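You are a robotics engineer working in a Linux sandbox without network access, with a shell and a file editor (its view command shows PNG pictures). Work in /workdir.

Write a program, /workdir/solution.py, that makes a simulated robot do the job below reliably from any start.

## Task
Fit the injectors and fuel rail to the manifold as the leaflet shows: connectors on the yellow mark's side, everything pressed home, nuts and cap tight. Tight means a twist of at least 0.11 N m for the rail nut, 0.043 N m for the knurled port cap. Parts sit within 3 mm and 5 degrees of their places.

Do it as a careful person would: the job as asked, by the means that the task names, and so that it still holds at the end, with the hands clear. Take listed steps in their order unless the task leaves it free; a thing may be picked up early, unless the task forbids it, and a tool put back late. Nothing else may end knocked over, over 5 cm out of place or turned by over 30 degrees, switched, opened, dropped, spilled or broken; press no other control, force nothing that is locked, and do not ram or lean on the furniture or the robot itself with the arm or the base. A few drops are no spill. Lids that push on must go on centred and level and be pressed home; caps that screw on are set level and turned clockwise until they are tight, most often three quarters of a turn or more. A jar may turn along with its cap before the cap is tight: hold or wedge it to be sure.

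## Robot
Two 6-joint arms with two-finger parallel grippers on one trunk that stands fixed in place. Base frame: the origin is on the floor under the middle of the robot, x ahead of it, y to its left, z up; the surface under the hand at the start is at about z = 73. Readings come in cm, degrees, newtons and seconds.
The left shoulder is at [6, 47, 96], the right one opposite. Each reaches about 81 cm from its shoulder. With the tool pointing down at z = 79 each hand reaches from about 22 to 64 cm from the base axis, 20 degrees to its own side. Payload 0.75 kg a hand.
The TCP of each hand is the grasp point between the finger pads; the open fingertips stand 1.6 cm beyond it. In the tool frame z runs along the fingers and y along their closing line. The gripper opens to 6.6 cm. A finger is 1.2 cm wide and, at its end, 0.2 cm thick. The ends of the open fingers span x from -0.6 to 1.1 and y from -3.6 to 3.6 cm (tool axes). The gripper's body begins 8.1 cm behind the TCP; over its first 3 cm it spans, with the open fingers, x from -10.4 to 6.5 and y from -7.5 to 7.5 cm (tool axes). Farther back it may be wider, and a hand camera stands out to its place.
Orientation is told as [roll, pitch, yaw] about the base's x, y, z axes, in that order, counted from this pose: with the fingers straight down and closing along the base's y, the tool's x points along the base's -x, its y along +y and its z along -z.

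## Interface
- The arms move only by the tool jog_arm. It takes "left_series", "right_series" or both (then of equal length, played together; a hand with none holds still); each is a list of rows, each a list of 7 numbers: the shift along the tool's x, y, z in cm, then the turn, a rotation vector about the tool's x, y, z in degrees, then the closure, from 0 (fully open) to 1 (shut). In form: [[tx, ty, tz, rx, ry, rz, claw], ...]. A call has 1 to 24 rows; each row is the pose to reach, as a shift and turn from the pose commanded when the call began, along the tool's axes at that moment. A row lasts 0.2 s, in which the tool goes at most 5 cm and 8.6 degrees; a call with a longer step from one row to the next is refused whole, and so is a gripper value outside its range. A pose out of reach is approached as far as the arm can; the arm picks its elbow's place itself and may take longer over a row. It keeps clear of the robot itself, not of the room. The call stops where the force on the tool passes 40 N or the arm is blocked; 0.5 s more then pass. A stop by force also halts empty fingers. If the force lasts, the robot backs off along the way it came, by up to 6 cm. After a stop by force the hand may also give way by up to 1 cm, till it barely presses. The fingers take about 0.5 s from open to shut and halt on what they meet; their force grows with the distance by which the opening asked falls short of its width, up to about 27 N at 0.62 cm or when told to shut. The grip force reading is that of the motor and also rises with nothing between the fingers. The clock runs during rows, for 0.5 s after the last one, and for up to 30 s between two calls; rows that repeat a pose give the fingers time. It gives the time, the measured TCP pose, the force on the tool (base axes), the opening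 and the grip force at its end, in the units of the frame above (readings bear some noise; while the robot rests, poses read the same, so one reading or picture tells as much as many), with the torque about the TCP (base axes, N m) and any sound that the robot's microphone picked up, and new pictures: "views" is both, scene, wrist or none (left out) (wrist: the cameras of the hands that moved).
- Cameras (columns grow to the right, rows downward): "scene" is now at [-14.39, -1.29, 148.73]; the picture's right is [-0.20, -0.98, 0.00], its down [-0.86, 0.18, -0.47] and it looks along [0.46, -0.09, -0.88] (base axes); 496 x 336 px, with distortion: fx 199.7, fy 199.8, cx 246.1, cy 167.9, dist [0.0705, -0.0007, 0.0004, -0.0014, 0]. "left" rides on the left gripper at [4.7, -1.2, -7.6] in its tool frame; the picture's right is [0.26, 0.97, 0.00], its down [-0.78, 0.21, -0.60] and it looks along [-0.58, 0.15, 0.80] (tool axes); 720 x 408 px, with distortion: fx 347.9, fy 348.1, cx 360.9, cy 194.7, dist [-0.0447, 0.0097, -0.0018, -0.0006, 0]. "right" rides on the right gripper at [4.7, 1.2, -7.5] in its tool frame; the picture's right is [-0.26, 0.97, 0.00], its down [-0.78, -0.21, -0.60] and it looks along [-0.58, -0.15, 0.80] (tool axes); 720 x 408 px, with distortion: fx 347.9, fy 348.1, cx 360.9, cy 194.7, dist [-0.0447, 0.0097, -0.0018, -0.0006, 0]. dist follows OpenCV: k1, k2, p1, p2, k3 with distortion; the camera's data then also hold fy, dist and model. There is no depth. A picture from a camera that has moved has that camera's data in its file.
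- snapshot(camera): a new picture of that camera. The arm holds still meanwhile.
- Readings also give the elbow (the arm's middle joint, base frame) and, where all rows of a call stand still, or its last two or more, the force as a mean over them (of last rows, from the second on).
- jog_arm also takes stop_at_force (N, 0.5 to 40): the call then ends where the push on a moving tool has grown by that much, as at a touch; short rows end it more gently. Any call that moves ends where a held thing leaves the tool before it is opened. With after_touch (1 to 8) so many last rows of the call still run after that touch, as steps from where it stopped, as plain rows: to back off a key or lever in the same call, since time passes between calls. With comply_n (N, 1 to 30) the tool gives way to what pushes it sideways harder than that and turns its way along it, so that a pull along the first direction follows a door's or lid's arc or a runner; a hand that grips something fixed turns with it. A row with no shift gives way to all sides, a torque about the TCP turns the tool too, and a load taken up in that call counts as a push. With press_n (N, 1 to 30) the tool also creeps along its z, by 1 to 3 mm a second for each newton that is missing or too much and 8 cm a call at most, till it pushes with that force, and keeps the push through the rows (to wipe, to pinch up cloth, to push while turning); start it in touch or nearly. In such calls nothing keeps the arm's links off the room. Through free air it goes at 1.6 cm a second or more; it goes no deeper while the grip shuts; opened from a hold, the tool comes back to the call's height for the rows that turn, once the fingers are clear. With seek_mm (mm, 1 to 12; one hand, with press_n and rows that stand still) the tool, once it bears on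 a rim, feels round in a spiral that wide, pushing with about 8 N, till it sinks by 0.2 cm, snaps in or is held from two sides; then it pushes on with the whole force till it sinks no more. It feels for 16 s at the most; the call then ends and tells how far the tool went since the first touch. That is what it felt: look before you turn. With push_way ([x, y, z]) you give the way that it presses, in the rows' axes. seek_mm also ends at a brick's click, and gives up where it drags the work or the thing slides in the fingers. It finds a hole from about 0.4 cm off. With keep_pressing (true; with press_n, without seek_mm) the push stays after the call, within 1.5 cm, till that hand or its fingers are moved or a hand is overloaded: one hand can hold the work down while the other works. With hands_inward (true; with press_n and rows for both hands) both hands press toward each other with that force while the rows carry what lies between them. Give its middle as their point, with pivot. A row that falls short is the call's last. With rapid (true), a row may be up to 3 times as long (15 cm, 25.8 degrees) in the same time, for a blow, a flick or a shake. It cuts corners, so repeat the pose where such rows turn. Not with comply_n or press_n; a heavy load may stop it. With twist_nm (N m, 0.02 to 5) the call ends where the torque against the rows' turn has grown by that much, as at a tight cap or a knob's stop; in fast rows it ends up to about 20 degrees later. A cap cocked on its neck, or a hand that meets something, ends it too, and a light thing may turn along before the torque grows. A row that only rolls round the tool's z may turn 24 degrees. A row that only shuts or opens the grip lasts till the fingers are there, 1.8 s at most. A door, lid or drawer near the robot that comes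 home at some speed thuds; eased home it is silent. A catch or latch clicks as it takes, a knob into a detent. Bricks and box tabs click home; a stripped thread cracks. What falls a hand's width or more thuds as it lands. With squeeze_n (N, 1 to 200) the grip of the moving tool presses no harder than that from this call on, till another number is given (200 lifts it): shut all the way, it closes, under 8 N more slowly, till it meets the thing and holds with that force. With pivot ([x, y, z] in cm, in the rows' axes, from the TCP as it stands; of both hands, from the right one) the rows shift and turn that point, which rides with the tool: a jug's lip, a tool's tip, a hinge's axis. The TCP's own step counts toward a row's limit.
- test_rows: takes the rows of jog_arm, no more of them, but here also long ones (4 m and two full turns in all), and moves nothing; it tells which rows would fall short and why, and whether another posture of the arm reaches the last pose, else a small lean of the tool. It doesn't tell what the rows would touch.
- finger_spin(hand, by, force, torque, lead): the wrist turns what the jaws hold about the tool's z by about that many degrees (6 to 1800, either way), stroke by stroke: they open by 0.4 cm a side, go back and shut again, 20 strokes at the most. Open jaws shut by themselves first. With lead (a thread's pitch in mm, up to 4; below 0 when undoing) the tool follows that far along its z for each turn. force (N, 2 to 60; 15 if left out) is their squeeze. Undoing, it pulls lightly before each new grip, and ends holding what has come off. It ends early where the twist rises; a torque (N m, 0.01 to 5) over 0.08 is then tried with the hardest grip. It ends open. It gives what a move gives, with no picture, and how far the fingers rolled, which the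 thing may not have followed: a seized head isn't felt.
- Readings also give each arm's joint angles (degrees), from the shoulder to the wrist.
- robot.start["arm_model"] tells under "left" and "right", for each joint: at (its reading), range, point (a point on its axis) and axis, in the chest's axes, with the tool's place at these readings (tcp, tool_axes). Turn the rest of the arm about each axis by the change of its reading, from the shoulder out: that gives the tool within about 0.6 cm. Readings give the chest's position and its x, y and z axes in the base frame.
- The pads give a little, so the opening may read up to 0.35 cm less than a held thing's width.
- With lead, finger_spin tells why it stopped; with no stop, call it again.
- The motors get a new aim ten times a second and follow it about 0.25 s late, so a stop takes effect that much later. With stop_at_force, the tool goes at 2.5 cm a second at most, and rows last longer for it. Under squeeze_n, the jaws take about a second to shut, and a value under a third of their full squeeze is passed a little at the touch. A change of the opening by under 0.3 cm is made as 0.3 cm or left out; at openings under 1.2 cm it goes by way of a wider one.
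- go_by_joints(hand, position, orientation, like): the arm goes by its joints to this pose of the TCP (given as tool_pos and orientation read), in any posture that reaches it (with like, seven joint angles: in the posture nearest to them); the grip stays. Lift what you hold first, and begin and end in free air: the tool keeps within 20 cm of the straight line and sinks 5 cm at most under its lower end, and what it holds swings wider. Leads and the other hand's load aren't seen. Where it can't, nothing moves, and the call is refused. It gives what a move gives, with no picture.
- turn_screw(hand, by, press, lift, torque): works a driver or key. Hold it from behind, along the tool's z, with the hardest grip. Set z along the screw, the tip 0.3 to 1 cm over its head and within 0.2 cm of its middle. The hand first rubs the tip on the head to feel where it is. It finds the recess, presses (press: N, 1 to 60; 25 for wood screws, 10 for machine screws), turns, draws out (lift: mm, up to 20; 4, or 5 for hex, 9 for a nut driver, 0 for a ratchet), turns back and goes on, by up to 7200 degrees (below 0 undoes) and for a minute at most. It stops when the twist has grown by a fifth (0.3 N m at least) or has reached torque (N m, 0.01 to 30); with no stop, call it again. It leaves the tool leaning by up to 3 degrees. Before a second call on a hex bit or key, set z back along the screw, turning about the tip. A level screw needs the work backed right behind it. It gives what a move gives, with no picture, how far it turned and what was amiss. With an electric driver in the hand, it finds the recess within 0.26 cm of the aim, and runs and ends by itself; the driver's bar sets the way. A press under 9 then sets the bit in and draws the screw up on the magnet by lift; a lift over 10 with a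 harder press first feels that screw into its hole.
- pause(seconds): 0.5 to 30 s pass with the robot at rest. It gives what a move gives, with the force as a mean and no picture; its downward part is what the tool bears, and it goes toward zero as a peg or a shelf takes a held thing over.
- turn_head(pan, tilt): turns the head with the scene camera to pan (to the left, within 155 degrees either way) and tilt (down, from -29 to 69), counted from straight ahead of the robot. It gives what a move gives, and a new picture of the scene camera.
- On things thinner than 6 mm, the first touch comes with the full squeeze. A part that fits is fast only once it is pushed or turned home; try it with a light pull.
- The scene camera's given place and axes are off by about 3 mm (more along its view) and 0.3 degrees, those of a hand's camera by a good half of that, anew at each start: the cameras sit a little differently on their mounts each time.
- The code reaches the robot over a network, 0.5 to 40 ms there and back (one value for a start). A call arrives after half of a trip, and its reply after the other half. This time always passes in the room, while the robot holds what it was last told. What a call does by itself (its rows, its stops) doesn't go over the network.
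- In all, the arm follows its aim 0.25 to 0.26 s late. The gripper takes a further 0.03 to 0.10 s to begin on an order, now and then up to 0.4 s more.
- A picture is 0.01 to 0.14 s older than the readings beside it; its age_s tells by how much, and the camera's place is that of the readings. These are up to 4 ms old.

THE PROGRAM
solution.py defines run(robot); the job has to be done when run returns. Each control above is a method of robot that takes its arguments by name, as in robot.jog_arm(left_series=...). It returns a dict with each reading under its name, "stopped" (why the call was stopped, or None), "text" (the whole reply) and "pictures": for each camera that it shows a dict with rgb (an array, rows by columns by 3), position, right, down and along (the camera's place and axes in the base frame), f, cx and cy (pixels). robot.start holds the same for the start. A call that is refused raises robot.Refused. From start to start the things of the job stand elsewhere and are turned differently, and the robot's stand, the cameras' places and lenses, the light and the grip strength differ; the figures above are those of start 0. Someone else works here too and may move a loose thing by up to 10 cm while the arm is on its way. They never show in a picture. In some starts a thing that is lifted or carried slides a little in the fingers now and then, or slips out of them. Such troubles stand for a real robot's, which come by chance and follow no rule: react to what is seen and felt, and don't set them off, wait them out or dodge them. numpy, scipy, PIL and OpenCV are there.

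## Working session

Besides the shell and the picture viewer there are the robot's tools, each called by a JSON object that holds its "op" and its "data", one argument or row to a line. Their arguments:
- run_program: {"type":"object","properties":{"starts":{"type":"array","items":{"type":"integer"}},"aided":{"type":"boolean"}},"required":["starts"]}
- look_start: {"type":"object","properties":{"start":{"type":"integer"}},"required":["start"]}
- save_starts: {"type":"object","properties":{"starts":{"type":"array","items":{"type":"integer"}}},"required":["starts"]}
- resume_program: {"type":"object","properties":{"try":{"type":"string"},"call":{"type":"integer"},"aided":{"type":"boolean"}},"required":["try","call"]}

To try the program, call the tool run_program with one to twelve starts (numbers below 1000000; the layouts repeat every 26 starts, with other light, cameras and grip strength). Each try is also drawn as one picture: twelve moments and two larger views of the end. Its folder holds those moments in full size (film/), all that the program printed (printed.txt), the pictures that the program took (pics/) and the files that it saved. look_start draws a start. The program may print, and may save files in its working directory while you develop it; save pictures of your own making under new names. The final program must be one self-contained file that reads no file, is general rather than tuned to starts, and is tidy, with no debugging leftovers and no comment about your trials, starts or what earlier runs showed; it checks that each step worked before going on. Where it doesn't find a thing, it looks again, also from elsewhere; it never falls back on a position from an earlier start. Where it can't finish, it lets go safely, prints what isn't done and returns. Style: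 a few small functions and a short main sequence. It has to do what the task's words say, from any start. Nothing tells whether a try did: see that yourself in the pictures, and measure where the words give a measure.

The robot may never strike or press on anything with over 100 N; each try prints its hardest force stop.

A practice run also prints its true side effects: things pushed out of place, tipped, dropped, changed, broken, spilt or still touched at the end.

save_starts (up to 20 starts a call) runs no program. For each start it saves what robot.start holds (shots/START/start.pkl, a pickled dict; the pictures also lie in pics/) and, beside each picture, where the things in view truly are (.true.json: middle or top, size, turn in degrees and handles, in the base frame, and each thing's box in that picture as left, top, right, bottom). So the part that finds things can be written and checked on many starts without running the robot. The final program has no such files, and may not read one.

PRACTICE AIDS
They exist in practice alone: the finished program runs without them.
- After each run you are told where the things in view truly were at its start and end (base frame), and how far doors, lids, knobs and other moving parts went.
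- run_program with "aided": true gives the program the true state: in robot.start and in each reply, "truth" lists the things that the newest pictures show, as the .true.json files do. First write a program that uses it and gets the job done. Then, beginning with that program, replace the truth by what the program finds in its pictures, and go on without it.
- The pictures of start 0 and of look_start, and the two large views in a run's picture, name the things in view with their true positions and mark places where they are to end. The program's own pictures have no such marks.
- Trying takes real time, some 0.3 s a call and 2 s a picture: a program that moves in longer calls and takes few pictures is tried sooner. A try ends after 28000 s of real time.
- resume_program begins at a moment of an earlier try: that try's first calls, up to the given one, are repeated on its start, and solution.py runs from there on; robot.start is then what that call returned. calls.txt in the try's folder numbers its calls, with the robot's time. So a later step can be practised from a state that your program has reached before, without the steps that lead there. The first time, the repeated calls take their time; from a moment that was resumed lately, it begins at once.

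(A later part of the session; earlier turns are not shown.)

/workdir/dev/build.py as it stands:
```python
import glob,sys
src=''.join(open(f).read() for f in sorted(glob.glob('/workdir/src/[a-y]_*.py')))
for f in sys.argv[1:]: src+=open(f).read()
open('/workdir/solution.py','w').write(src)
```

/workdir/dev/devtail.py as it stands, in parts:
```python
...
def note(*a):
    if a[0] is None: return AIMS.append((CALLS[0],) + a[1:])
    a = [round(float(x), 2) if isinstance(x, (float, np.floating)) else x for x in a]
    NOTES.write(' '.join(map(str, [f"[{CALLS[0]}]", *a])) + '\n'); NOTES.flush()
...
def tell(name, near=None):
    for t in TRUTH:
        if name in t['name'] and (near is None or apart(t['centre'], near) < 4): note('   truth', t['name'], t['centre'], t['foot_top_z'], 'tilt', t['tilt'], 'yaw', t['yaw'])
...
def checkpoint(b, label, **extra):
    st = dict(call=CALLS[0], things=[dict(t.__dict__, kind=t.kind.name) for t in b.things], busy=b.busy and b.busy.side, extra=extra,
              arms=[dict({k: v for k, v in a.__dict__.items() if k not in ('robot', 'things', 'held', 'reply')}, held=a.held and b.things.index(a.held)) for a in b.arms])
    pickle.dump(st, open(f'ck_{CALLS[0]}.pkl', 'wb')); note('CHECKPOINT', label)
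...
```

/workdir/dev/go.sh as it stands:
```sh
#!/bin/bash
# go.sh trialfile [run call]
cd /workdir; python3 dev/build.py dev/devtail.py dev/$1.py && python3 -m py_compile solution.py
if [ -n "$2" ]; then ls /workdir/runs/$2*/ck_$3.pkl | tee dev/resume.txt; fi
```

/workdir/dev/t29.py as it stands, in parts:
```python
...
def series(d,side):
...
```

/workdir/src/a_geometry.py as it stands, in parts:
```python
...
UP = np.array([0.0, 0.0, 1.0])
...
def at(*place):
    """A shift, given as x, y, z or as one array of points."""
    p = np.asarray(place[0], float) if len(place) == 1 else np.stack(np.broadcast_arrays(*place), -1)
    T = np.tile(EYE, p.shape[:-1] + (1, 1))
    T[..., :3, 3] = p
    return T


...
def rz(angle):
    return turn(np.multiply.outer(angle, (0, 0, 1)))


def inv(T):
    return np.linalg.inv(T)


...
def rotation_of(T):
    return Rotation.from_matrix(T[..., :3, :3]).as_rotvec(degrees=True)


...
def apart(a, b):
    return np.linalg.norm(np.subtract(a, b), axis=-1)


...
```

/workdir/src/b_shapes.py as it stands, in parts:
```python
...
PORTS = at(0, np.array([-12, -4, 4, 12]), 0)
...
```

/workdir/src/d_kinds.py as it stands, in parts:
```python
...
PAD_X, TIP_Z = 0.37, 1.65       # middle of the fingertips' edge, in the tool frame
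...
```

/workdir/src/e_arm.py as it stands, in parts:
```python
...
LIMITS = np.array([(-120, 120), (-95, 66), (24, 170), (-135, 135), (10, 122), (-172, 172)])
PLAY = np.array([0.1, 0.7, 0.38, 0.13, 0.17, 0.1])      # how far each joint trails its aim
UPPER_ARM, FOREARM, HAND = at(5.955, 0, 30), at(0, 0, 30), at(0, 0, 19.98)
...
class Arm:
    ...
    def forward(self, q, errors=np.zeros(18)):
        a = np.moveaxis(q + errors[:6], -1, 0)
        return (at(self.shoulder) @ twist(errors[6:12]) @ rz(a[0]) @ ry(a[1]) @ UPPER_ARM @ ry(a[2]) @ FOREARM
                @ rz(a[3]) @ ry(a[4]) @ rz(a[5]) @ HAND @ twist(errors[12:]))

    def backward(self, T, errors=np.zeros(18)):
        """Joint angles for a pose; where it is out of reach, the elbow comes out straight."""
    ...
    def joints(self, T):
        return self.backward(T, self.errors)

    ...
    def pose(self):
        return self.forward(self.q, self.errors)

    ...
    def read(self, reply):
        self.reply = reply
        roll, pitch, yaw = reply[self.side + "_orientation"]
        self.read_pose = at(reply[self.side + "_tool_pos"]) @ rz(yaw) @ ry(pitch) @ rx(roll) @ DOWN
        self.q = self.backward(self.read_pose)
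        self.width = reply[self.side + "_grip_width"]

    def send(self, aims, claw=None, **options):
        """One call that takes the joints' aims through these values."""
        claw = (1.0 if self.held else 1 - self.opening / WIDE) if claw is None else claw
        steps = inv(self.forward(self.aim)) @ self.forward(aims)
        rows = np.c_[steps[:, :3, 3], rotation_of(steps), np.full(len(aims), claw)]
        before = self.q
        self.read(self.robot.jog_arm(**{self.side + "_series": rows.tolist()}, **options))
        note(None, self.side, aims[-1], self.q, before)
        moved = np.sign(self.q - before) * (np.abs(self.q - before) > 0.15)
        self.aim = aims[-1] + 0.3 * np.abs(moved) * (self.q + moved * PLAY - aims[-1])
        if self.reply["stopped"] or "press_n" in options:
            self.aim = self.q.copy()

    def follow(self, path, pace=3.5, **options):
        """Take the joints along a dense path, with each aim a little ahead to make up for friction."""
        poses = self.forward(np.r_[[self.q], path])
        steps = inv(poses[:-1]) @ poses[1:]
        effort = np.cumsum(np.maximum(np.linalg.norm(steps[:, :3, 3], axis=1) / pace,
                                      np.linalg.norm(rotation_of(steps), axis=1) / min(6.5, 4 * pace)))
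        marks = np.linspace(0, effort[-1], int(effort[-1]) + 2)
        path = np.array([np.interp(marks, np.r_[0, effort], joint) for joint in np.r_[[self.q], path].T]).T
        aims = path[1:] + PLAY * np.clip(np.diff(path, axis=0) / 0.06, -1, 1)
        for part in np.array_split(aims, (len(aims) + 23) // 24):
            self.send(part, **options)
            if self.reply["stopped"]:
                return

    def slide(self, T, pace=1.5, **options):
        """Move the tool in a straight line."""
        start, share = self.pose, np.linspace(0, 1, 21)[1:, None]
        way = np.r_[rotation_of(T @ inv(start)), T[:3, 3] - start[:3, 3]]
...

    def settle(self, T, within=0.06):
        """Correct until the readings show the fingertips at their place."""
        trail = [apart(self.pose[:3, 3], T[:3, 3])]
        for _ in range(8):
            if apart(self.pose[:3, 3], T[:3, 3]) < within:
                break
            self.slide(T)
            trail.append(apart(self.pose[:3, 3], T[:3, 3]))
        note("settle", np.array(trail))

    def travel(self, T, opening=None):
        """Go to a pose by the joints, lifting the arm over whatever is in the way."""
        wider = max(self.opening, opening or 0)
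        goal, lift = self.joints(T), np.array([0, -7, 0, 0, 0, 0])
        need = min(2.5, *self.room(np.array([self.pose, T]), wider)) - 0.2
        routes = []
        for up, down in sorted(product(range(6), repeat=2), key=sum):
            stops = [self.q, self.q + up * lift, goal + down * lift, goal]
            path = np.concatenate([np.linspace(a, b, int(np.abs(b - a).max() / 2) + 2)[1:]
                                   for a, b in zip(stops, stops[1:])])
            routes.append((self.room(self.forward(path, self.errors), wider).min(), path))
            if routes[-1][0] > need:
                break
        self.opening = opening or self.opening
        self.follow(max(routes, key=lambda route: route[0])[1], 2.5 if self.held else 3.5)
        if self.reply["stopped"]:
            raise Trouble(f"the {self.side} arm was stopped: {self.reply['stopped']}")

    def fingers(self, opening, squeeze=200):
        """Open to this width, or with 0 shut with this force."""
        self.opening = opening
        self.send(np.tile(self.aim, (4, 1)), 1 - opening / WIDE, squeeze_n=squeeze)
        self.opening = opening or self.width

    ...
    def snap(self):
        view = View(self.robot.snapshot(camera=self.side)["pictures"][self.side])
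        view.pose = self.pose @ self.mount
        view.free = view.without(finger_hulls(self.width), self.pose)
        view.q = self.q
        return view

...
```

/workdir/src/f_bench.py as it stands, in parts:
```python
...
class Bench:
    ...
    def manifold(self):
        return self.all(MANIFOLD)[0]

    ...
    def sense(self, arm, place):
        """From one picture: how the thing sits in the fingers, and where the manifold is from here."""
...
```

```bash
cd /workdir; cat > dev/t30.py <<'EOF'
exec(open('/workdir/dev/lib.py').read())
D=pickle.load(open('runs/011_start0/id.pkl','rb'))
a0=D[-1][1]
def ja(x): a=x[5];return np.array([-a[0],a[1],a[3],-a[4],a[5],-a[6]])
for j in (0,2,3,4,5):
    d=[x for x in D if x[0]==j]
    print('joint',j+1)
    print(' aim',' '.join(f'{x[1][j]-a0[j]:5.2f}' for x in d))
    for k in range(6): print(f' j{k+1} ',' '.join(f'{ja(x)[k]-a0[k]:5.1f}' for x in d))
print(np.std([ja(x)-x[2] for x in D],0),np.mean([ja(x)-x[2] for x in D],0))
EOF
python3 dev/t30.py
```

```text
joint 1
 aim  0.10  0.20  0.30  0.40  0.50  0.60  0.70  0.80  0.70  0.60  0.50  0.40  0.30  0.20  0.10  0.00 -0.10 -0.20 -0.30 -0.40 -0.50 -0.60 -0.70 -0.80 -0.90 -0.80 -0.70 -0.60 -0.50 -0.40 -0.30 -0.20 -0.10  0.00
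 j1    0.1   0.1   0.2   0.3   0.3   0.5   0.6   0.7   0.7   0.7   0.7   0.6   0.6   0.4   0.3   0.2   0.2   0.1  -0.0  -0.2  -0.3  -0.3  -0.5  -0.6  -0.6  -0.6  -0.6  -0.6  -0.6  -0.6  -0.5  -0.3  -0.2  -0.1
 j2    1.0   1.0   1.0   1.0   1.0   1.0   1.0   1.0   1.0   1.0   1.0   1.0   1.0   1.0   1.0   0.8   0.8   0.8   0.8   0.8   0.8   0.8   0.8   0.7   0.7   0.7   0.7   0.7   0.7   0.7   0.7   0.7   0.7   0.7
 j3    0.2   0.2   0.2   0.0  -0.1  -0.1  -0.2  -0.2  -0.2  -0.2  -0.2  -0.2  -0.2  -0.2  -0.2  -0.1  -0.1  -0.1  -0.1  -0.1  -0.1   0.0   0.0   0.1   0.1   0.1   0.1   0.1   0.1   0.1   0.1   0.1   0.1   0.1
 j4   -0.2  -0.2  -0.2  -0.1   0.0   0.0   0.0   0.0   0.0   0.0   0.0   0.0   0.0   0.0   0.0  -0.2  -0.2  -0.2  -0.2  -0.2  -0.2  -0.2  -0.2  -0.2  -0.1  -0.1  -0.1  -0.1   0.0   0.0   0.0   0.0   0.0   0.0
 j5   -0.1  -0.1  -0.0   0.2   0.3   0.3   0.4   0.4   0.4   0.4   0.4   0.4   0.4   0.4   0.4  -0.1   0.1   0.1   0.1   0.1   0.1   0.1  -0.0  -0.2  -0.2   0.1   0.1   0.2   0.2   0.2   0.2   0.2   0.2   0.2
 j6    0.2   0.2   0.2  -0.1  -0.3  -0.2  -0.2  -0.1  -0.1  -0.1  -0.1  -0.2  -0.2  -0.3  -0.4   0.2   0.1   0.1   0.2   0.2   0.2   0.2   0.1   0.0   0.2   0.3   0.3   0.2   0.0   0.0   0.0   0.0  -0.1  -0.1
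joint 3
 aim  0.20  0.40  0.60  0.80  1.00  1.20  1.40  1.60  1.40  1.20  1.00  0.80  0.60  0.40  0.20  0.00 -0.20 -0.40 -0.60 -0.80 -1.00 -1.20 -1.40 -1.60 -1.80 -1.60 -1.40 -1.20 -1.00 -0.80 -0.60 -0.40 -0.20  0.00
 j1   -0.0  -0.0  -0.0  -0.0  -0.0  -0.0  -0.0  -0.0  -0.0  -0.0  -0.0  -0.0  -0.0  -0.0  -0.0  -0.0  -0.0  -0.0  -0.0  -0.0  -0.0  -0.0  -0.0  -0.0  -0.0  -0.0  -0.0  -0.0  -0.0  -0.0  -0.0  -0.0  -0.0  -0.0
 j2   -0.6  -0.6  -0.6  -0.6  -0.6  -0.6  -0.6  -0.6  -0.6  -0.6  -0.6  -0.6  -0.6  -0.6  -0.6  -0.6  -0.6  -0.6  -0.6  -0.6  -0.6  -0.6  -0.6  -0.6  -0.6  -0.6  -0.6  -0.6  -0.6  -0.6  -0.6  -0.6  -0.6  -0.6
 j3    0.0   0.1   0.3   0.4   0.9   0.9   1.4   1.4   1.4   1.4   1.4   0.9   0.9   0.6   0.5   0.2  -0.1  -0.2  -0.3  -0.3  -0.5  -1.0  -1.0  -1.0  -1.6  -1.6  -1.2  -1.0  -0.9  -0.5  -0.4  -0.3  -0.1   0.1
 j4   -0.2  -0.2  -0.1  -0.1  -0.2  -0.2  -0.2  -0.2  -0.2  -0.2  -0.2  -0.2  -0.2  -0.2  -0.1  -0.1  -0.1  -0.1  -0.1  -0.1   0.0   0.1   0.1   0.1   0.1   0.0  -0.1  -0.1  -0.1  -0.1  -0.1  -0.1  -0.1  -0.1
 j5    0.1   0.1   0.1   0.1  -0.1  -0.0  -0.2  -0.0   0.1   0.1   0.1   0.3   0.3   0.2   0.2   0.3   0.4   0.4   0.3   0.1   0.1   0.4  -0.0  -0.0   0.3  -0.1  -0.3  -0.3  -0.3  -0.4  -0.2  -0.2  -0.3  -0.3
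 j6   -0.1  -0.1  -0.1   0.0   0.3   0.3   0.3   0.0   0.0   0.2   0.2   0.2   0.1   0.0   0.0   0.1   0.1   0.2  -0.1  -0.1  -0.1  -0.3  -0.3  -0.3  -0.3  -0.1   0.0   0.0   0.0   0.0  -0.1  -0.1  -0.1  -0.1
joint 4
 aim  0.15  0.30  0.45  0.60  0.75  0.90  1.05  1.20  1.05  0.90  0.75  0.60  0.45  0.30  0.15  0.00 -0.15 -0.30 -0.45 -0.60 -0.75 -0.90 -1.05 -1.20 -1.35 -1.20 -1.05 -0.90 -0.75 -0.60 -0.45 -0.30 -0.15  0.00
 j1   -0.0  -0.0  -0.0  -0.0  -0.0  -0.0  -0.0  -0.0  -0.0  -0.0  -0.0  -0.0  -0.0  -0.0  -0.0  -0.0  -0.0  -0.0  -0.0  -0.0  -0.0  -0.0  -0.0  -0.0  -0.0  -0.0  -0.0  -0.0  -0.0  -0.0  -0.0  -0.0  -0.0  -0.0
 j2   -0.6  -0.6  -0.6  -0.6  -0.6  -0.6  -0.6  -0.6  -0.6  -0.6  -0.6  -0.6  -0.6  -0.6  -0.6  -0.6  -0.6  -0.6  -0.6  -0.6  -0.6  -0.6  -0.6  -0.6  -0.6  -0.6  -0.6  -0.6  -0.6  -0.6  -0.6  -0.6  -0.6  -0.6
 j3    0.2   0.2   0.2   0.2   0.2   0.2   0.2   0.2   0.2   0.2   0.2   0.2   0.2   0.2   0.2   0.2   0.2   0.2   0.3   0.3   0.3   0.3   0.3   0.3   0.3   0.3   0.3   0.3   0.3   0.3   0.3   0.3   0.3   0.3
 j4   -0.1  -0.1   0.0   0.0   0.0   0.9   0.9   0.9   0.9   0.9   0.5   0.5   0.5   0.1   0.1   0.1  -0.2  -0.2  -0.4  -0.6  -0.8  -0.8  -0.8  -0.8  -1.5  -1.6  -1.3  -1.3  -1.3  -1.0  -0.7  -0.7  -0.4  -0.3
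 j5   -0.3  -0.3  -0.3  -0.3  -0.3  -0.2  -0.2  -0.2  -0.2  -0.2  -0.2  -0.2  -0.2  -0.2  -0.2  -0.2  -0.2  -0.2  -0.4  -0.2  -0.1  -0.0  -0.0  -0.0  -0.0  -0.1  -0.1  -0.1  -0.1  -0.1  -0.1  -0.1  -0.1  -0.1
 j6   -0.1  -0.1   0.1   0.2   0.4   0.0   0.0   0.0   0.0   0.0   0.1   0.1   0.1   0.2   0.2   0.2   0.3   0.3   0.2   0.1   0.1   0.1   0.1   0.0   0.0   0.2   0.1   0.1   0.1   0.0   0.0   0.0  -0.1  -0.2
joint 5
 aim  0.15  0.30  0.45  0.60  0.75  0.90  1.05  1.20  1.05  0.90  0.75  0.60  0.45  0.30  0.15  0.00 -0.15 -0.30 -0.45 -0.60 -0.75 -0.90 -1.05 -1.20 -1.35 -1.20 -1.05 -0.90 -0.75 -0.60 -0.45 -0.30 -0.15  0.00
 j1   -0.0  -0.0  -0.0  -0.0  -0.0  -0.0  -0.0  -0.0  -0.0  -0.0  -0.0  -0.0  -0.0  -0.0  -0.0  -0.0  -0.0  -0.0  -0.0  -0.0  -0.0  -0.0  -0.0  -0.0  -0.0  -0.0  -0.0  -0.0  -0.0  -0.0  -0.0  -0.0  -0.0  -0.0
 j2   -0.6  -0.6  -0.6  -0.6  -0.6  -0.6  -0.6  -0.6  -0.6  -0.6  -0.6  -0.6  -0.6  -0.6  -0.6  -0.6  -0.6  -0.6  -0.6  -0.6  -0.6  -0.6  -0.6  -0.6  -0.6  -0.6  -0.6  -0.6  -0.6  -0.6  -0.6  -0.6  -0.6  -0.6
 j3    0.3   0.3   0.3   0.3   0.3   0.3   0.3   0.3   0.3   0.3   0.3   0.3   0.3   0.3   0.3   0.4   0.4   0.4   0.4   0.2   0.2   0.2   0.2   0.2   0.2   0.2   0.2   0.2   0.2   0.2   0.3   0.3   0.3   0.3
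 j4   -0.3  -0.2  -0.2  -0.2  -0.2  -0.2  -0.2  -0.1  -0.1  -0.1  -0.1  -0.1  -0.1  -0.1  -0.1  -0.1  -0.1  -0.1  -0.1  -0.1  -0.1  -0.1  -0.2  -0.2  -0.2  -0.2  -0.2  -0.2  -0.2  -0.2  -0.2  -0.2  -0.2  -0.2
 j5   -0.1  -0.0   0.1   0.1   0.6   0.6   0.6   0.8   1.0   0.9   0.9   0.9   0.4   0.4   0.4  -0.3  -0.3  -0.3  -0.3  -0.5  -0.7  -0.7  -0.8  -1.1  -1.1  -1.1  -1.1  -1.2  -1.2  -1.2  -1.2  -1.0  -0.1  -0.1
 j6   -0.2  -0.1  -0.1  -0.1   0.0   0.0   0.0  -0.3  -0.3  -0.2  -0.2  -0.2  -0.1  -0.1  -0.1   0.1   0.1   0.1   0.3   0.3   0.1   0.1   0.3   0.3   0.2   0.2   0.2   0.2   0.2   0.2   0.2   0.2   0.0   0.1
joint 6
 aim  0.15  0.30  0.45  0.60  0.75  0.90  1.05  1.20  1.05  0.90  0.75  0.60  0.45  0.30  0.15  0.00 -0.15 -0.30 -0.45 -0.60 -0.75 -0.90 -1.05 -1.20 -1.35 -1.20 -1.05 -0.90 -0.75 -0.60 -0.45 -0.30 -0.15  0.00
 j1   -0.0  -0.0  -0.0  -0.0  -0.0  -0.0  -0.0  -0.0  -0.0  -0.0  -0.0  -0.0  -0.0  -0.0  -0.0  -0.0  -0.0  -0.0  -0.0  -0.0  -0.0  -0.0  -0.0  -0.0  -0.0  -0.0  -0.0  -0.0  -0.0  -0.0  -0.0  -0.0  -0.0  -0.0
 j2   -0.6  -0.6  -0.6  -0.6  -0.6  -0.6  -0.6  -0.6  -0.6  -0.6  -0.6  -0.6  -0.6  -0.6  -0.6  -0.6  -0.6  -0.6  -0.6  -0.6  -0.6  -0.6  -0.6  -0.6  -0.6  -0.6  -0.6  -0.6  -0.6  -0.6  -0.6  -0.6  -0.6  -0.6
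 j3    0.3   0.3   0.3   0.3   0.3   0.3   0.3   0.3   0.3   0.3   0.3   0.3   0.3   0.3   0.3   0.3   0.3   0.3   0.3   0.3   0.3   0.4   0.4   0.4   0.4   0.4   0.4   0.4   0.4   0.4   0.4   0.4   0.4   0.4
 j4   -0.2  -0.2  -0.4  -0.4   0.0   0.0  -0.1  -0.1  -0.1  -0.1  -0.2  -0.3  -0.3  -0.3  -0.3  -0.3  -0.4  -0.4  -0.2  -0.2  -0.2  -0.2  -0.2   0.1   0.1   0.1   0.1   0.1   0.0   0.0   0.0  -0.2  -0.2  -0.2
 j5   -0.1  -0.1  -0.1  -0.1  -0.1  -0.1  -0.1  -0.1  -0.1  -0.1  -0.1  -0.1  -0.1  -0.1  -0.1  -0.1  -0.2  -0.2  -0.1  -0.0  -0.2  -0.4  -0.4  -0.2  -0.2  -0.2  -0.2  -0.2  -0.2  -0.2  -0.2  -0.2  -0.2  -0.2
 j6    0.1   0.1   0.7   0.7   0.6   0.6   1.1   1.1   1.1   1.1   1.1   1.0   1.0   1.0   1.0   0.4   0.4   0.4  -0.2  -0.3  -0.4  -0.4  -0.4  -1.2  -1.2  -1.2  -1.2  -1.2  -0.8  -0.8  -0.8  -0.2  -0.2  -0.2
[0.02 0.04 0.06 0.05 0.07 0.05] [-0.    0.01  0.01 -0.06 -0.04  0.09]
```

```bash
cd /workdir; cat > dev/x2.py <<'EOF'


def trial(b, target=None):
    arm = b.arms[0]
    arm.slide(at(0, 0, 4) @ arm.pose)
    base = arm.forward(arm.aim); cur = [base]; data = []
    def raw(label, poses, want, **kw):
        steps = inv(cur[0]) @ np.array(poses)
        rows = np.c_[steps[:, :3, 3], rotation_of(steps), np.ones(len(steps))]
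        arm.read(arm.robot.jog_arm(left_series=rows.tolist(), **kw)); cur[0] = poses[-1]
        data.append((label, want, arm.read_pose.copy(), arm.q.copy(), arm.reply['left_contact_force']))
    rng = np.random.default_rng(1)
    offs = rng.uniform(-0.2, 0.2, (12, 3)) * (1, 1, 0)
    for k in range(8):
        raw('same', [at(0, 0, z) @ base for z in (1.5, 2.5, 2.5, 1.5, 0.7, 0)], base)
    for o in offs:
        T = at(o) @ base
        raw('peck', [at(0, 0, z) @ T for z in (1.5, 2.5, 2.5, 1.5, 0.7, 0)], T)
    for o in offs:
        T = at(o) @ base
        raw('peck slow', [at(0, 0, z) @ T for z in (1.5, 2.5, 2.5, 1.5, 1.0, 0.7, 0.5, 0.3, 0.2, 0.1, 0, 0, 0)], T)
    for o in offs:
        T = at(o) @ base
        raw('peck roll', [at(0, 0, z) @ T @ rz(r) for z, r in ((1.5, 0), (2.5, 0), (2.5, 0), (1.5, 9), (0.7, 6), (0, 3), (0, 0))], T)
    for o in offs:
        T = at(o) @ base
        raw('spiral', [at(r * np.cos(2.1 * k), r * np.sin(2.1 * k), r * np.cos(1.3 * k) * 2) @ T for k, r in enumerate(np.linspace(0.6, 0, 16))], T)
    for o in offs:
        T = at(o) @ base
        raw('direct', [T], T)
    for o in offs:
        T = at(o) @ base
        raw('direct hold', [T] * 8, T)
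    for o in offs:
        T = at(o) @ base
        raw('direct roll', [T @ rz(r) for r in (3, -3, 0)], T)
    pickle.dump(data, open('id.pkl', 'wb'))
EOF
dev/go.sh x2 010 146
cat > dev/t31.py <<'EOF'
exec(open('/workdir/dev/lib.py').read())
D=pickle.load(open(f'runs/{sys.argv[1]}/id.pkl','rb'))
for lab in dict.fromkeys(d[0] for d in D):
    d=[x for x in D if x[0]==lab]
    e=np.array([x[2][:3,3]-x[1][:3,3] for x in d]);r=np.array([rotation_of(x[2]@inv(x[1])) for x in d])
    print(lab,'mean',e.mean(0),'std',e.std(0).round(3),'rot std',r.std(0))
    if len(sys.argv)>2: print(e.T)
EOF
```

```text
/workdir/runs/010_start0/ck_146.pkl
```

{"op": "resume_program", "data": {
  "try": "010_start0",
  "call": 146
}}

```text
start 0: the program ran to its end; ended at 389 s after 34 calls; force stops 0; side effects: w seal is still touched; picture: runs/012_start0/film.png
truly, at the start (base frame, cm): orange injector seal middle [60.0, 28.0, 73.5], turned 131.0 degrees; orange injector seal middle [43.3, 33.1, 73.5], turned -151.0 degrees; orange injector seal middle [33.9, 38.0, 73.5], turned 87.0 degrees; orange injector seal middle [36.5, 25.8, 73.5], turned 62.0 degrees; rail spacer middle [39.1, 0.3, 74.2], turned 111.0 degrees; rail spacer middle [54.2, -47.1, 74.2], turned -170.0 degrees; red fuel rail middle [31.6, -6.9, 75.3], turned -91.0 degrees; tested injector middle [55.3, 13.2, 74.1], turned 17.0 degrees; tested injector middle [33.8, 16.5, 73.9], turned 26.0 degrees; tested injector middle [67.5, 31.4, 73.9], turned 122.0 degrees; tested injector middle [62.7, 41.2, 73.9], turned -62.0 degrees; rail nut middle [60.4, -26.1, 73.5], turned -149.0 degrees; rail nut middle [49.3, -28.5, 73.5], turned 35.0 degrees; pressure regulator middle [48.0, 16.7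, 75.0], turned 168.0 degrees; knurled port cap middle [39.8, -15.3, 73.8], turned 169.0 degrees; drilled board middle [53.0, 27.5, 74.2], turned -90.0 degrees
truly, at the end (base frame, cm): orange injector seal middle [46.8, 6.8, 83.6], turned -54.0 degrees; rail spacer middle [39.1, 0.3, 74.2], turned 111.0 degrees; rail spacer middle [54.2, -47.1, 74.2], turned -170.0 degrees; red fuel rail middle [31.6, -6.9, 75.3], turned -91.0 degrees; tested injector middle [33.8, 16.5, 73.9], turned 26.0 degrees; tested injector middle [67.5, 31.4, 73.9], turned 122.0 degrees; tested injector middle [62.7, 41.2, 73.9], turned -62.0 degrees; pressure regulator middle [48.0, 16.7, 75.0], turned 168.0 degrees; drilled board middle [53.0, 27.5, 74.2], turned -90.0 degrees; leaflet middle [75.9, -5.9, 86.3], turned -100.0 degrees
```

```bash
cd /workdir; cat runs/012_start0/notes.txt; python3 dev/t31.py 012_start0 v
```

```text
[179] Traceback (most recent call last):
  File "solution.py", line 1259, in run
    trial(b, **extra)
    ~~~~~^^^^^^^^^^^^
  File "solution.py", line 1286, in trial
    raw('peck roll', [at(0, 0, z) @ T @ rz(r) for z, r in ((1.5, 0), (2.5, 0), (2.5, 0), (1.5, 9), (0.7, 6), (0, 3), (0, 0))], T)
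    ~~~^^^^^^^^^^^^^^^^^^^^^^^^^^^^^^^^^^^^^^^^^^^^^^^^^^^^^^^^^^^^^^^^^^^^^^^^^^^^^^^^^^^^^^^^^^^^^^^^^^^^^^^^^^^^^^^^^^^^^^^^^^
  File "solution.py", line 1272, in raw
    arm.read(arm.robot.jog_arm(left_series=rows.tolist(), **kw)); cur[0] = poses[-1]
             ~~~~~~~~~~~~~~~~~^^^^^^^^^^^^^^^^^^^^^^^^^^^^^^^^^
  File "solution.py", line 1190, in call
    rep = f(**kw); CALLS[0] += 1
           ~~~~~~~~~~~~^^
Refused: row 4 steps farther than a row can; nothing moved

[179] cpu 0.38
Traceback (most recent call last):
  File "/workdir/dev/t31.py", line 2, in <module>
    D=pickle.load(open(f'runs/{sys.argv[1]}/id.pkl','rb'))
                  ~~~~^^^^^^^^^^^^^^^^^^^^^^^^^^^^^^^^^^^
FileNotFoundError: [Errno 2] No such file or directory: 'runs/012_start0/id.pkl'
```

```bash
cd /workdir; sed -i 's/((1.5, 0), (2.5, 0), (2.5, 0), (1.5, 9), (0.7, 6)/((1.5, 3), (2.5, 6), (2.5, 9), (1.5, 9), (0.7, 6)/' dev/x2.py; dev/go.sh x2 010 146
```

```text
/workdir/runs/010_start0/ck_146.pkl
```

{"op": "resume_program", "data": {
  "try": "010_start0",
  "call": 146
}}

```text
start 0: the program ran to its end; ended at 506 s after 93 calls; force stops 0; side effects: w seal is still touched; picture: runs/013_start0/film.png
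truly, at the start (base frame, cm): orange injector seal middle [60.0, 28.0, 73.5], turned 131.0 degrees; orange injector seal middle [43.3, 33.1, 73.5], turned -151.0 degrees; orange injector seal middle [33.9, 38.0, 73.5], turned 87.0 degrees; orange injector seal middle [36.5, 25.8, 73.5], turned 62.0 degrees; rail spacer middle [39.1, 0.3, 74.2], turned 111.0 degrees; rail spacer middle [54.2, -47.1, 74.2], turned -170.0 degrees; red fuel rail middle [31.6, -6.9, 75.3], turned -91.0 degrees; tested injector middle [55.3, 13.2, 74.1], turned 17.0 degrees; tested injector middle [33.8, 16.5, 73.9], turned 26.0 degrees; tested injector middle [67.5, 31.4, 73.9], turned 122.0 degrees; tested injector middle [62.7, 41.2, 73.9], turned -62.0 degrees; rail nut middle [60.4, -26.1, 73.5], turned -149.0 degrees; rail nut middle [49.3, -28.5, 73.5], turned 35.0 degrees; pressure regulator middle [48.0, 16.7, 75.0], turned 168.0 degrees; knurled port cap middle [39.8, -15.3, 73.8], turned 169.0 degrees; drilled board middle [53.0, 27.5, 74.2], turned -90.0 degrees
truly, at the end (base frame, cm): orange injector seal middle [46.5, 7.2, 82.3], turned -54.0 degrees; rail spacer middle [39.1, 0.3, 74.2], turned 111.0 degrees; rail spacer middle [54.2, -47.1, 74.2], turned -170.0 degrees; red fuel rail middle [31.6, -6.9, 75.3], turned -91.0 degrees; tested injector middle [33.8, 16.5, 73.9], turned 26.0 degrees; tested injector middle [67.5, 31.4, 73.9], turned 122.0 degrees; tested injector middle [62.7, 41.2, 73.9], turned -62.0 degrees; pressure regulator middle [48.0, 16.7, 75.0], turned 168.0 degrees; drilled board middle [53.0, 27.5, 74.2], turned -90.0 degrees; leaflet middle [75.9, -5.9, 86.3], turned -100.0 degrees
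```

```bash
cd /workdir; cat runs/013_start0/notes.txt; python3 dev/t31.py 013_start0 v
```

```text
[239] cpu 0.56
same mean [ 0.25 -0.06  1.01] std [0.03 0.03 0.03] rot std [0.   0.   0.05]
[[ 0.21  0.24  0.28  0.26  0.3   0.24  0.24  0.27]
 [-0.02 -0.07 -0.08 -0.07 -0.09 -0.04 -0.02 -0.06]
 [ 1.02  0.94  0.98  1.03  1.02  0.99  1.06  1.01]]
peck mean [ 0.26 -0.11  1.06] std [0.08 0.08 0.06] rot std [0.   0.03 0.13]
[[ 0.12  0.28  0.29  0.3   0.25  0.31  0.28  0.33  0.22  0.34  0.31  0.05]
 [-0.16 -0.14 -0.15 -0.06 -0.14 -0.01  0.05 -0.14 -0.18 -0.02 -0.13 -0.25]
 [ 1.08  1.14  1.07  0.92  1.09  1.01  1.13  1.1   1.03  0.98  1.08  1.09]]
peck slow mean [ 0.22 -0.08  0.98] std [0.09 0.07 0.07] rot std [0.06 0.08 0.11]
[[ 0.22  0.23  0.28  0.26  0.22  0.35  0.3   0.25  0.04  0.16  0.21  0.07]
 [-0.16 -0.06 -0.07 -0.01 -0.09  0.04 -0.03 -0.12 -0.16  0.04 -0.11 -0.2 ]
 [ 1.07  0.93  1.02  0.88  1.    1.02  0.9   1.03  0.96  0.84  1.05  0.97]]
peck roll mean [ 0.22 -0.1   0.93] std [0.07 0.06 0.06] rot std [0.1  0.11 0.26]
[[ 0.19  0.23  0.17  0.22  0.15  0.34  0.33  0.16  0.14  0.27  0.22  0.16]
 [-0.15 -0.01 -0.17 -0.04 -0.2  -0.07 -0.04 -0.15 -0.07 -0.09 -0.09 -0.12]
 [ 0.92  0.88  1.01  0.91  0.97  0.96  0.85  0.84  0.93  1.03  0.96  0.91]]
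spiral mean [-0.07  0.05 -0.16] std [0.07 0.05 0.13] rot std [0.1  0.12 0.03]
[[-0.01 -0.01 -0.1  -0.16  0.06 -0.03 -0.08 -0.04 -0.13 -0.07 -0.17 -0.12]
 [-0.01  0.1  -0.    0.1   0.01  0.03  0.03 -0.01  0.06  0.14  0.07  0.1 ]
 [ 0.01 -0.28 -0.19 -0.3   0.12 -0.09 -0.18 -0.06 -0.14 -0.26 -0.22 -0.32]]
direct mean [-0.01  0.12 -0.33] std [0.09 0.09 0.09] rot std [0.11 0.11 0.08]
[[-0.01 -0.02  0.01  0.11 -0.01  0.    0.08  0.05 -0.22  0.04 -0.03 -0.14]
 [-0.04  0.12  0.08  0.12  0.11  0.26  0.18  0.09  0.01  0.25  0.25  0.05]
 [-0.32 -0.15 -0.14 -0.44 -0.46 -0.36 -0.36 -0.36 -0.36 -0.36 -0.35 -0.34]]
direct hold mean [-0.07  0.19 -0.45] std [0.09 0.1  0.09] rot std [0.09 0.08 0.07]
[[ 0.01 -0.16 -0.12  0.05 -0.07 -0.05  0.01 -0.02 -0.25 -0.01 -0.1  -0.21]
 [-0.05  0.21  0.17  0.2   0.19  0.33  0.23  0.14  0.11  0.31  0.32  0.13]
 [-0.34 -0.34 -0.34 -0.63 -0.63 -0.46 -0.47 -0.47 -0.43 -0.43 -0.43 -0.43]]
direct roll mean [-0.08  0.18 -0.45] std [0.09 0.1  0.14] rot std [0.14 0.18 0.2 ]
[[-0.06 -0.13 -0.11 -0.03 -0.17 -0.05  0.08 -0.05 -0.18  0.07 -0.12 -0.23]
 [ 0.    0.13  0.09  0.19  0.19  0.31  0.25  0.22  0.07  0.26  0.36  0.17]
 [-0.46 -0.26 -0.23 -0.68 -0.68 -0.45 -0.45 -0.58 -0.32 -0.42 -0.43 -0.43]]
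```

```bash
cd /workdir; cat > dev/t32.py <<'EOF'
exec(open('/workdir/dev/lib.py').read())
D=pickle.load(open(f'runs/013_start0/id.pkl','rb'))
labs=['peck','peck slow','peck roll','spiral','direct','direct hold']
W=np.array([x[1][:3,3] for x in D if x[0]=='peck'])
E=np.array([[x[2][:3,3]-x[1][:3,3] for x in D if x[0]==l] for l in labs]);E-=E.mean(1,keepdims=True)
o=W-D[0][1][:3,3]
for k in np.argsort(o[:,0]): print(o[k,:2],'ex',E[:,k,0],'ey',E[:,k,1])
A=Arm.__new__(Arm);A.shoulder=np.array([6,47,96.])
Q=A.backward(np.array([x[1] for x in D if x[0]=='peck']));Qa=np.array([[x[3] for x in D if x[0]==l] for l in labs[:2]]).mean(0)
q0=A.backward(D[0][1])
for j in range(6):
    k=np.argsort(Q[:,j]);print(j,Q[k,j]-q0[j]);print(' ',Qa[k,j]-q0[j])
EOF
python3 dev/t32.py
```

```text
[-0.19  0.1 ] ex [ 0.05  0.05  0.01 -0.09  0.12  0.13] ey [ 0.05  0.07  0.06  0.05 -0.    0.01]
[-0.12 -0.1 ] ex [ 0.02  0.09  0.12 -0.01  0.09  0.09] ey [ 0.16  0.05  0.06 -0.02  0.05  0.04]
[-0.09 -0.14] ex [ 0.09 -0.05  0.06  0.    0.05  0.07] ey [0.09 0.12 0.01 0.09 0.13 0.12]
[-0.09 -0.01] ex [ 0.07  0.03 -0.05  0.03  0.06  0.06] ey [-0.03 -0.04 -0.05 -0.06 -0.03 -0.05]
[-0.07  0.12] ex [-0.01  0.01 -0.06  0.13  0.    0.01] ey [-0.03 -0.02 -0.1  -0.04 -0.02 -0.  ]
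[-0.02 -0.15] ex [0.05 0.14 0.13 0.04 0.01 0.03] ey [ 0.1   0.12  0.03 -0.02  0.14  0.14]
[0.   0.18] ex [-0.14  0.   -0.03  0.06 -0.    0.08] ey [-0.05 -0.08 -0.05 -0.06 -0.16 -0.24]
[ 0.01 -0.15] ex [ 0.05 -0.01  0.   -0.1  -0.02 -0.03] ey [-0.01 -0.03  0.02  0.02  0.13  0.14]
[0.11 0.05] ex [-0.2  -0.14 -0.05 -0.05 -0.13 -0.13] ey [-0.14 -0.12 -0.02  0.05 -0.08 -0.06]
[ 0.13 -0.04] ex [ 0.04  0.07 -0.04 -0.03  0.02 -0.04] ey [-0.04  0.01 -0.07 -0.05 -0.04 -0.02]
[ 0.18 -0.08] ex [ 0.02  0.01  0.01  0.06 -0.01 -0.09] ey [-0.03  0.02  0.09  0.05 -0.01  0.02]
[0.18 0.09] ex [-0.04 -0.18 -0.08 -0.06 -0.21 -0.18] ey [-0.07 -0.08  0.03  0.01 -0.11 -0.08]
0 [-0.18 -0.17 -0.14 -0.13 -0.07 -0.04  0.06  0.06  0.06  0.12  0.16  0.21]
  [-0.03  0.    0.06 -0.09 -0.01  0.1   0.1   0.11  0.13 -0.05  0.13  0.14]
1 [-0.4  -0.23 -0.2  -0.12 -0.07  0.02  0.11  0.14  0.17  0.19  0.24  0.36]
  [-1.21 -1.12 -1.19 -0.99 -1.03 -0.86 -0.87 -0.8  -0.76 -0.75 -0.63 -0.54]
2 [-0.67 -0.45 -0.35 -0.33 -0.26 -0.21 -0.04  0.13  0.23  0.37  0.44  0.74]
  [-1.   -0.85 -0.66 -0.52 -0.46 -0.39 -0.18 -0.06 -0.23  0.13  0.07  0.53]
3 [-0.11 -0.09 -0.08 -0.02  0.01  0.01  0.02  0.05  0.06  0.07  0.08  0.09]
  [-0.01  0.03  0.01  0.15  0.13  0.16  0.16  0.17  0.2   0.17  0.25  0.27]
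4 [-0.33 -0.16 -0.12 -0.12 -0.09 -0.05  0.06  0.1   0.14  0.21  0.22  0.3 ]
  [-0.21  0.17  0.18  0.09  0.15  0.12  0.21  0.3   0.34  0.47  0.41  0.57]
5 [-0.23 -0.22 -0.2  -0.14 -0.11 -0.05 -0.01  0.07  0.13  0.15  0.17  0.27]
  [-0.49 -0.31 -0.36 -0.29 -0.38 -0.25 -0.25 -0.13  0.   -0.02 -0.    0.14]
```

```bash
cd /workdir; cat > dev/t33.py <<'EOF'
exec(open('/workdir/dev/t29.py').read().split("if __name__")[0])
for d in ['010_start0']:
  for side in ('left','right'):
    S=[s for s in series(d,side) if s['n']>2]
    A=Arm.__new__(Arm);A.shoulder=np.array([6,47,96.])
    e=np.array([s['aim']-s['q'] for s in S]);l=np.array([s['last'] for s in S]);q=np.array([s['q'] for s in S])
    g3=np.sin(np.radians(q[:,1]+q[:,2]));r=30.6*np.sin(np.radians(q[:,1]+11.2))+30*g3
    for j in range(6):
        m=np.abs(l[:,j])>0.4;sg=np.sign(l[m,j])
        X=np.c_[np.ones(m.sum()),(r[m]-45)/10,sg,sg*(r[m]-45)/10]
        p=np.linalg.lstsq(X,e[m,j],rcond=None)[0];print(side,j+1,m.sum(),p,np.std(e[m,j]-X@p).round(2))
EOF
python3 dev/t33.py
```

```text
left 1 27 [-0.03  0.05  0.01  0.09] 0.22
left 2 22 [-0.43 -0.27  0.87  0.04] 0.17
left 3 26 [ 0.04  0.06  0.44 -0.02] 0.3
left 4 27 [ 0.24  0.15  0.09 -0.15] 0.31
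left 5 23 [-0.11 -0.02  0.25  0.03] 0.29
left 6 34 [-0.02  0.05  0.23 -0.02] 0.37
right 1 22 [ 0.13 -0.19 -0.12  0.04] 0.26
right 2 18 [-0.29 -0.41  0.93 -0.07] 0.22
right 3 29 [-0.09  0.49  0.59 -0.31] 0.34
right 4 26 [-0.49  0.22  0.26  0.04] 0.36
right 5 23 [-0.18 -0.2   0.33  0.05] 0.29
right 6 33 [ 0.27 -0.19  0.28  0.07] 0.35
```

```bash
cd /workdir; python3 - <<'EOF'
s=open('src/e_arm.py').read()
s=s.replace("PLAY = np.array([0.1, 0.7, 0.38, 0.13, 0.17, 0.1]) ","PLAY = np.array([0.12, 0.9, 0.35, 0.15, 0.2, 0.15]) ")
a=s.index("    def settle(");b=s.index("    def travel(")
s=s[:a]+'''    def settle(self, T, within=0.045):
        """Come down to the pose again and again, each joint from one side, till the readings agree with it."""
        if apart(self.pose[:3, 3], T[:3, 3]) > 0.5 or np.abs(self.joints(T) - self.q).max() > 2:
            self.slide(T)
        goal, trail = self.joints(T), []
        side = np.where(self.joints(at(-UP) @ T) > goal - 0.03, 1, -1)
        back = side * (2 * PLAY + (0.2, 0.7, 0.3, 0.2, 0.2, 0.2))
        for gain in (0.9, 0.8, 0.7, 0.6, 0.6, 0.6, 0.6):
            self.send(goal + side * PLAY - np.outer((1, 1, 0.5, 0), back))
            self.aim += gain * (self.q - goal)
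            trail.append(apart(self.pose[:3, 3], T[:3, 3]))
            if np.linalg.norm((self.pose - T)[:3, 3] * (1, 1, 0.5)) < within:
                break
        note("settle", np.array(trail))

'''+s[b:]
s=s.replace('''        before = self.q
        self.read(self.robot.jog_arm(**{self.side + "_series": rows.tolist()}, **options))
        note(None, self.side, aims[-1], self.q, before)
        moved = np.sign(self.q - before) * (np.abs(self.q - before) > 0.15)
        self.aim = aims[-1] + 0.3 * np.abs(moved) * (self.q + moved * PLAY - aims[-1])
        if self.reply["stopped"] or "press_n" in options:
            self.aim = self.q.copy()
''','''        self.read(self.robot.jog_arm(**{self.side + "_series": rows.tolist()}, **options))
        note(None, self.side, aims[-1], self.q)
        self.aim = self.q.copy() if self.reply["stopped"] or "press_n" in options else aims[-1].copy()
''')
s=s.replace('''            if self.reply["stopped"]:
                return

''','''            if self.reply["stopped"]:
                return
        moved = np.sign(path[-1] - path[-2]) * (np.abs(path[-1] - path[-2]) > 0.3)
        self.aim += 0.5 * np.abs(moved) * (self.q - path[-1])

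''')
open('src/e_arm.py','w').write(s)
EOF
cat > dev/x2.py <<'EOF'


def state(arm, label, T=None):
    r = arm.reply
    note(label, 'at', (arm.pose - T)[:3, 3] if T is not None else arm.pose[:3, 3], 'F', np.array(r[arm.side + '_contact_force']), 'M', np.array(r[arm.side + '_wrist_torque']), 'w', arm.width)


def trial(b, target=None):
    arm = b.arms[0]; seal = arm.held
    goal = b.manifold.pose @ PORTS[3] @ at(0, 0, 3.7)
    for up in (0.95, 0.95):
        arm.settle(at(0, 0, up) @ target @ arm.grip)
        shift = b.sense(arm, goal[:3, 3]); tell('seal', goal[:3, 3])
        target = shift @ at(goal[:3, 3] - target[:3, 3]) @ target
    arm.settle(at(0, 0, up) @ target @ arm.grip)
    checkpoint(b, 'over', target=target)
    T = target @ arm.grip
    for up in (0.7, 0.5, 0.3):
        arm.slide(at(0, 0, up) @ T); state(arm, up, T); b.sense(arm, goal[:3, 3]); tell('seal', goal[:3, 3])
    arm.held = None
    arm.fingers(2.6); state(arm, 'open', T); arm.snap(); tell('seal', goal[:3, 3])
    arm.slide(at(0, 0, 2) @ T); arm.snap(); tell('seal', goal[:3, 3])
    arm.fingers(1.1)
    corner = at(-np.array([0.87 if T[2, 0] < 0 else -0.12, 0, TIP_Z]))
    P = at(target[:3, 3] + 1.05 * UP - T[:3, 3]) @ T @ corner
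    arm.settle(at(0, 0, 0.7) @ P); arm.snap()
    checkpoint(b, 'press', target=target, P=P)
    for n in (3, 6, 12, 20):
        arm.send(np.tile(arm.aim, (8, 1)), press_n=n, push_way=(-UP @ arm.forward(arm.aim)[:3, :3]).tolist()); state(arm, f'press {n}', P); arm.snap(); tell('seal', goal[:3, 3])
    arm.slide(at(0, 0, 3) @ P); arm.fingers(4); arm.snap(); tell('seal', goal[:3, 3])
EOF
dev/go.sh x2 010 146
```

```text
/workdir/runs/010_start0/ck_146.pkl
```

{"op": "resume_program", "data": {
  "try": "010_start0",
  "call": 146,
  "aided": true
}}

```text
start 0: the program ran to its end; ended at 373 s after 54 calls; force stops 0; side effects: none; picture: runs/014_start0/film.png
truly, at the start (base frame, cm): orange injector seal middle [60.0, 28.0, 73.5], turned 131.0 degrees; orange injector seal middle [43.3, 33.1, 73.5], turned -151.0 degrees; orange injector seal middle [33.9, 38.0, 73.5], turned 87.0 degrees; orange injector seal middle [36.5, 25.8, 73.5], turned 62.0 degrees; rail spacer middle [39.1, 0.3, 74.2], turned 111.0 degrees; rail spacer middle [54.2, -47.1, 74.2], turned -170.0 degrees; red fuel rail middle [31.6, -6.9, 75.3], turned -91.0 degrees; tested injector middle [55.3, 13.2, 74.1], turned 17.0 degrees; tested injector middle [33.8, 16.5, 73.9], turned 26.0 degrees; tested injector middle [67.5, 31.4, 73.9], turned 122.0 degrees; tested injector middle [62.7, 41.2, 73.9], turned -62.0 degrees; rail nut middle [60.4, -26.1, 73.5], turned -149.0 degrees; rail nut middle [49.3, -28.5, 73.5], turned 35.0 degrees; pressure regulator middle [48.0, 16.7, 75.0], turned 168.0 degrees; knurled port cap middle [39.8, -15.3, 73.8], turned 169.0 degrees; drilled board middle [53.0, 27.5, 74.2], turned -90.0 degrees
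truly, at the end (base frame, cm): orange injector seal middle [46.5, 7.0, 77.4], turned -54.0 degrees; rail spacer middle [39.1, 0.3, 74.2], turned 111.0 degrees; rail spacer middle [54.2, -47.1, 74.2], turned -170.0 degrees; red fuel rail middle [31.6, -6.9, 75.3], turned -91.0 degrees; tested injector middle [33.8, 16.5, 73.9], turned 26.0 degrees; tested injector middle [67.5, 31.4, 73.9], turned 122.0 degrees; tested injector middle [62.7, 41.2, 73.9], turned -62.0 degrees; pressure regulator middle [48.0, 16.7, 75.0], turned 168.0 degrees; drilled board middle [53.0, 27.5, 74.2], turned -90.0 degrees; leaflet middle [75.9, -5.9, 86.3], turned -100.0 degrees
```

```bash
cd /workdir; cat runs/014_start0/notes.txt; ls runs/014_start0/pics | grep png | tail -14
```

```text
[153] settle [0.06 0.18 0.16 0.2  0.19 0.14 0.11]
[154] in hand 0.72 [ 0. -0.  0.] [-0.01 -0.22 -0.  ]
[154] manifold 0.65 [-0.01  0.06 -0.04] [ 0.37 -0.1  -0.26]
[154]    truth orange injector seal [46.6, 7.1, 78.0] [77.4, 78.7] tilt 4 yaw -54.0
[161] settle [0.06 0.11 0.12 0.2  0.11 0.15 0.18]
[162] in hand 0.74 [ 0.   -0.01  0.  ] [0.1  0.56 0.04]
[162] manifold 0.68 [-0.01  0.05 -0.05] [ 0.32 -0.14 -0.19]
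[162]    truth orange injector seal [46.6, 7.0, 78.2] [77.6, 78.9] tilt 4 yaw -54.0
[169] settle [0.09 0.05 0.11 0.14 0.08 0.15 0.16]
[169] CHECKPOINT over
[170] 0.7 at [-0.13  0.02  0.72] F [-5.4  3.3  4.4] M [ 0.16  0.16 -0.18] w 1.67
[171] in hand 0.75 [-0.02  0.02  0.01] [-0.05 -0.62 -0.03]
[171] manifold 0.64 [-0.    0.05 -0.05] [ 0.33 -0.17 -0.2 ]
[171]    truth orange injector seal [46.4, 7.0, 77.9] [77.2, 78.5] tilt 5 yaw -55.0
[172] 0.5 at [-0.02 -0.05  0.59] F [ 0.1 -0.5  5.8] M [ 0.18  0.22 -0.18] w 1.67
[173] in hand 0.78 [ 0.01 -0.01 -0.02] [ 0.07 -0.31  0.03]
[173] manifold 0.65 [-0.02  0.04 -0.07] [ 0.32 -0.15 -0.25]
[173]    truth orange injector seal [46.5, 7.0, 77.8] [77.1, 78.4] tilt 5 yaw -55.0
[174] 0.3 at [ 0.03 -0.09  0.55] F [-3.6  2.3  6.3] M [ 0.01  0.3  -0.08] w 1.67
[175] in hand 0.76 [0.   0.01 0.02] [0.14 0.61 0.06]
[175] manifold 0.67 [-0.02  0.04 -0.06] [ 0.35 -0.16 -0.22]
[175]    truth orange injector seal [46.6, 6.9, 77.7] [77.0, 78.4] tilt 5 yaw -54.0
[176] open at [ 0.03 -0.09  0.55] F [-2.   0.9 -0.1] M [ 0.01 -0.05 -0.05] w 2.57
[177]    truth orange injector seal [46.5, 7.0, 77.7] [77.0, 78.4] tilt 5 yaw -54.0
[179]    truth orange injector seal [46.5, 7.0, 77.7] [77.0, 78.4] tilt 5 yaw -54.0
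[188] settle [0.29 0.18 0.18 0.1  0.11 0.16 0.14]
[189] CHECKPOINT press
[190] press 3 at [0.04 0.22 0.47] F [-6.5  4.3  6.1] M [-0.17 -0.02  0.1 ] w 1.07
[191]    truth orange injector seal [46.5, 7.0, 77.6] [77.0, 78.1] tilt 1 yaw -53.0
[192] press 6 at [0.02 0.26 0.41] F [-8.8  7.4 10. ] M [-0.07  0.06  0.06] w 1.07
[193]    truth orange injector seal [46.5, 7.0, 77.5] [76.9, 78.2] tilt 4 yaw -53.0
[194] press 12 at [0.05 0.29 0.22] F [-8.4  8.2 15.4] M [ 0.22  0.32 -0.18] w 1.09
[195]    truth orange injector seal [46.5, 7.0, 77.4] [76.7, 78.1] tilt 8 yaw -53.0
[196] press 20 at [0.03 0.26 0.11] F [-14.3  12.5  21.8] M [ 0.28  0.41 -0.24] w 1.09
[197]    truth orange injector seal [46.5, 7.0, 77.4] [76.7, 78.1] tilt 6 yaw -54.0
[200]    truth orange injector seal [46.5, 7.0, 77.4] [76.8, 78.0] tilt 3 yaw -54.0
[200] cpu 0.95
186_left.png
195_left.png
204_left.png
206_left.png
208_left.png
210_left.png
213_left.png
223_left.png
225_left.png
227_left.png
230_left.png
232_left.png
235_left.png
```

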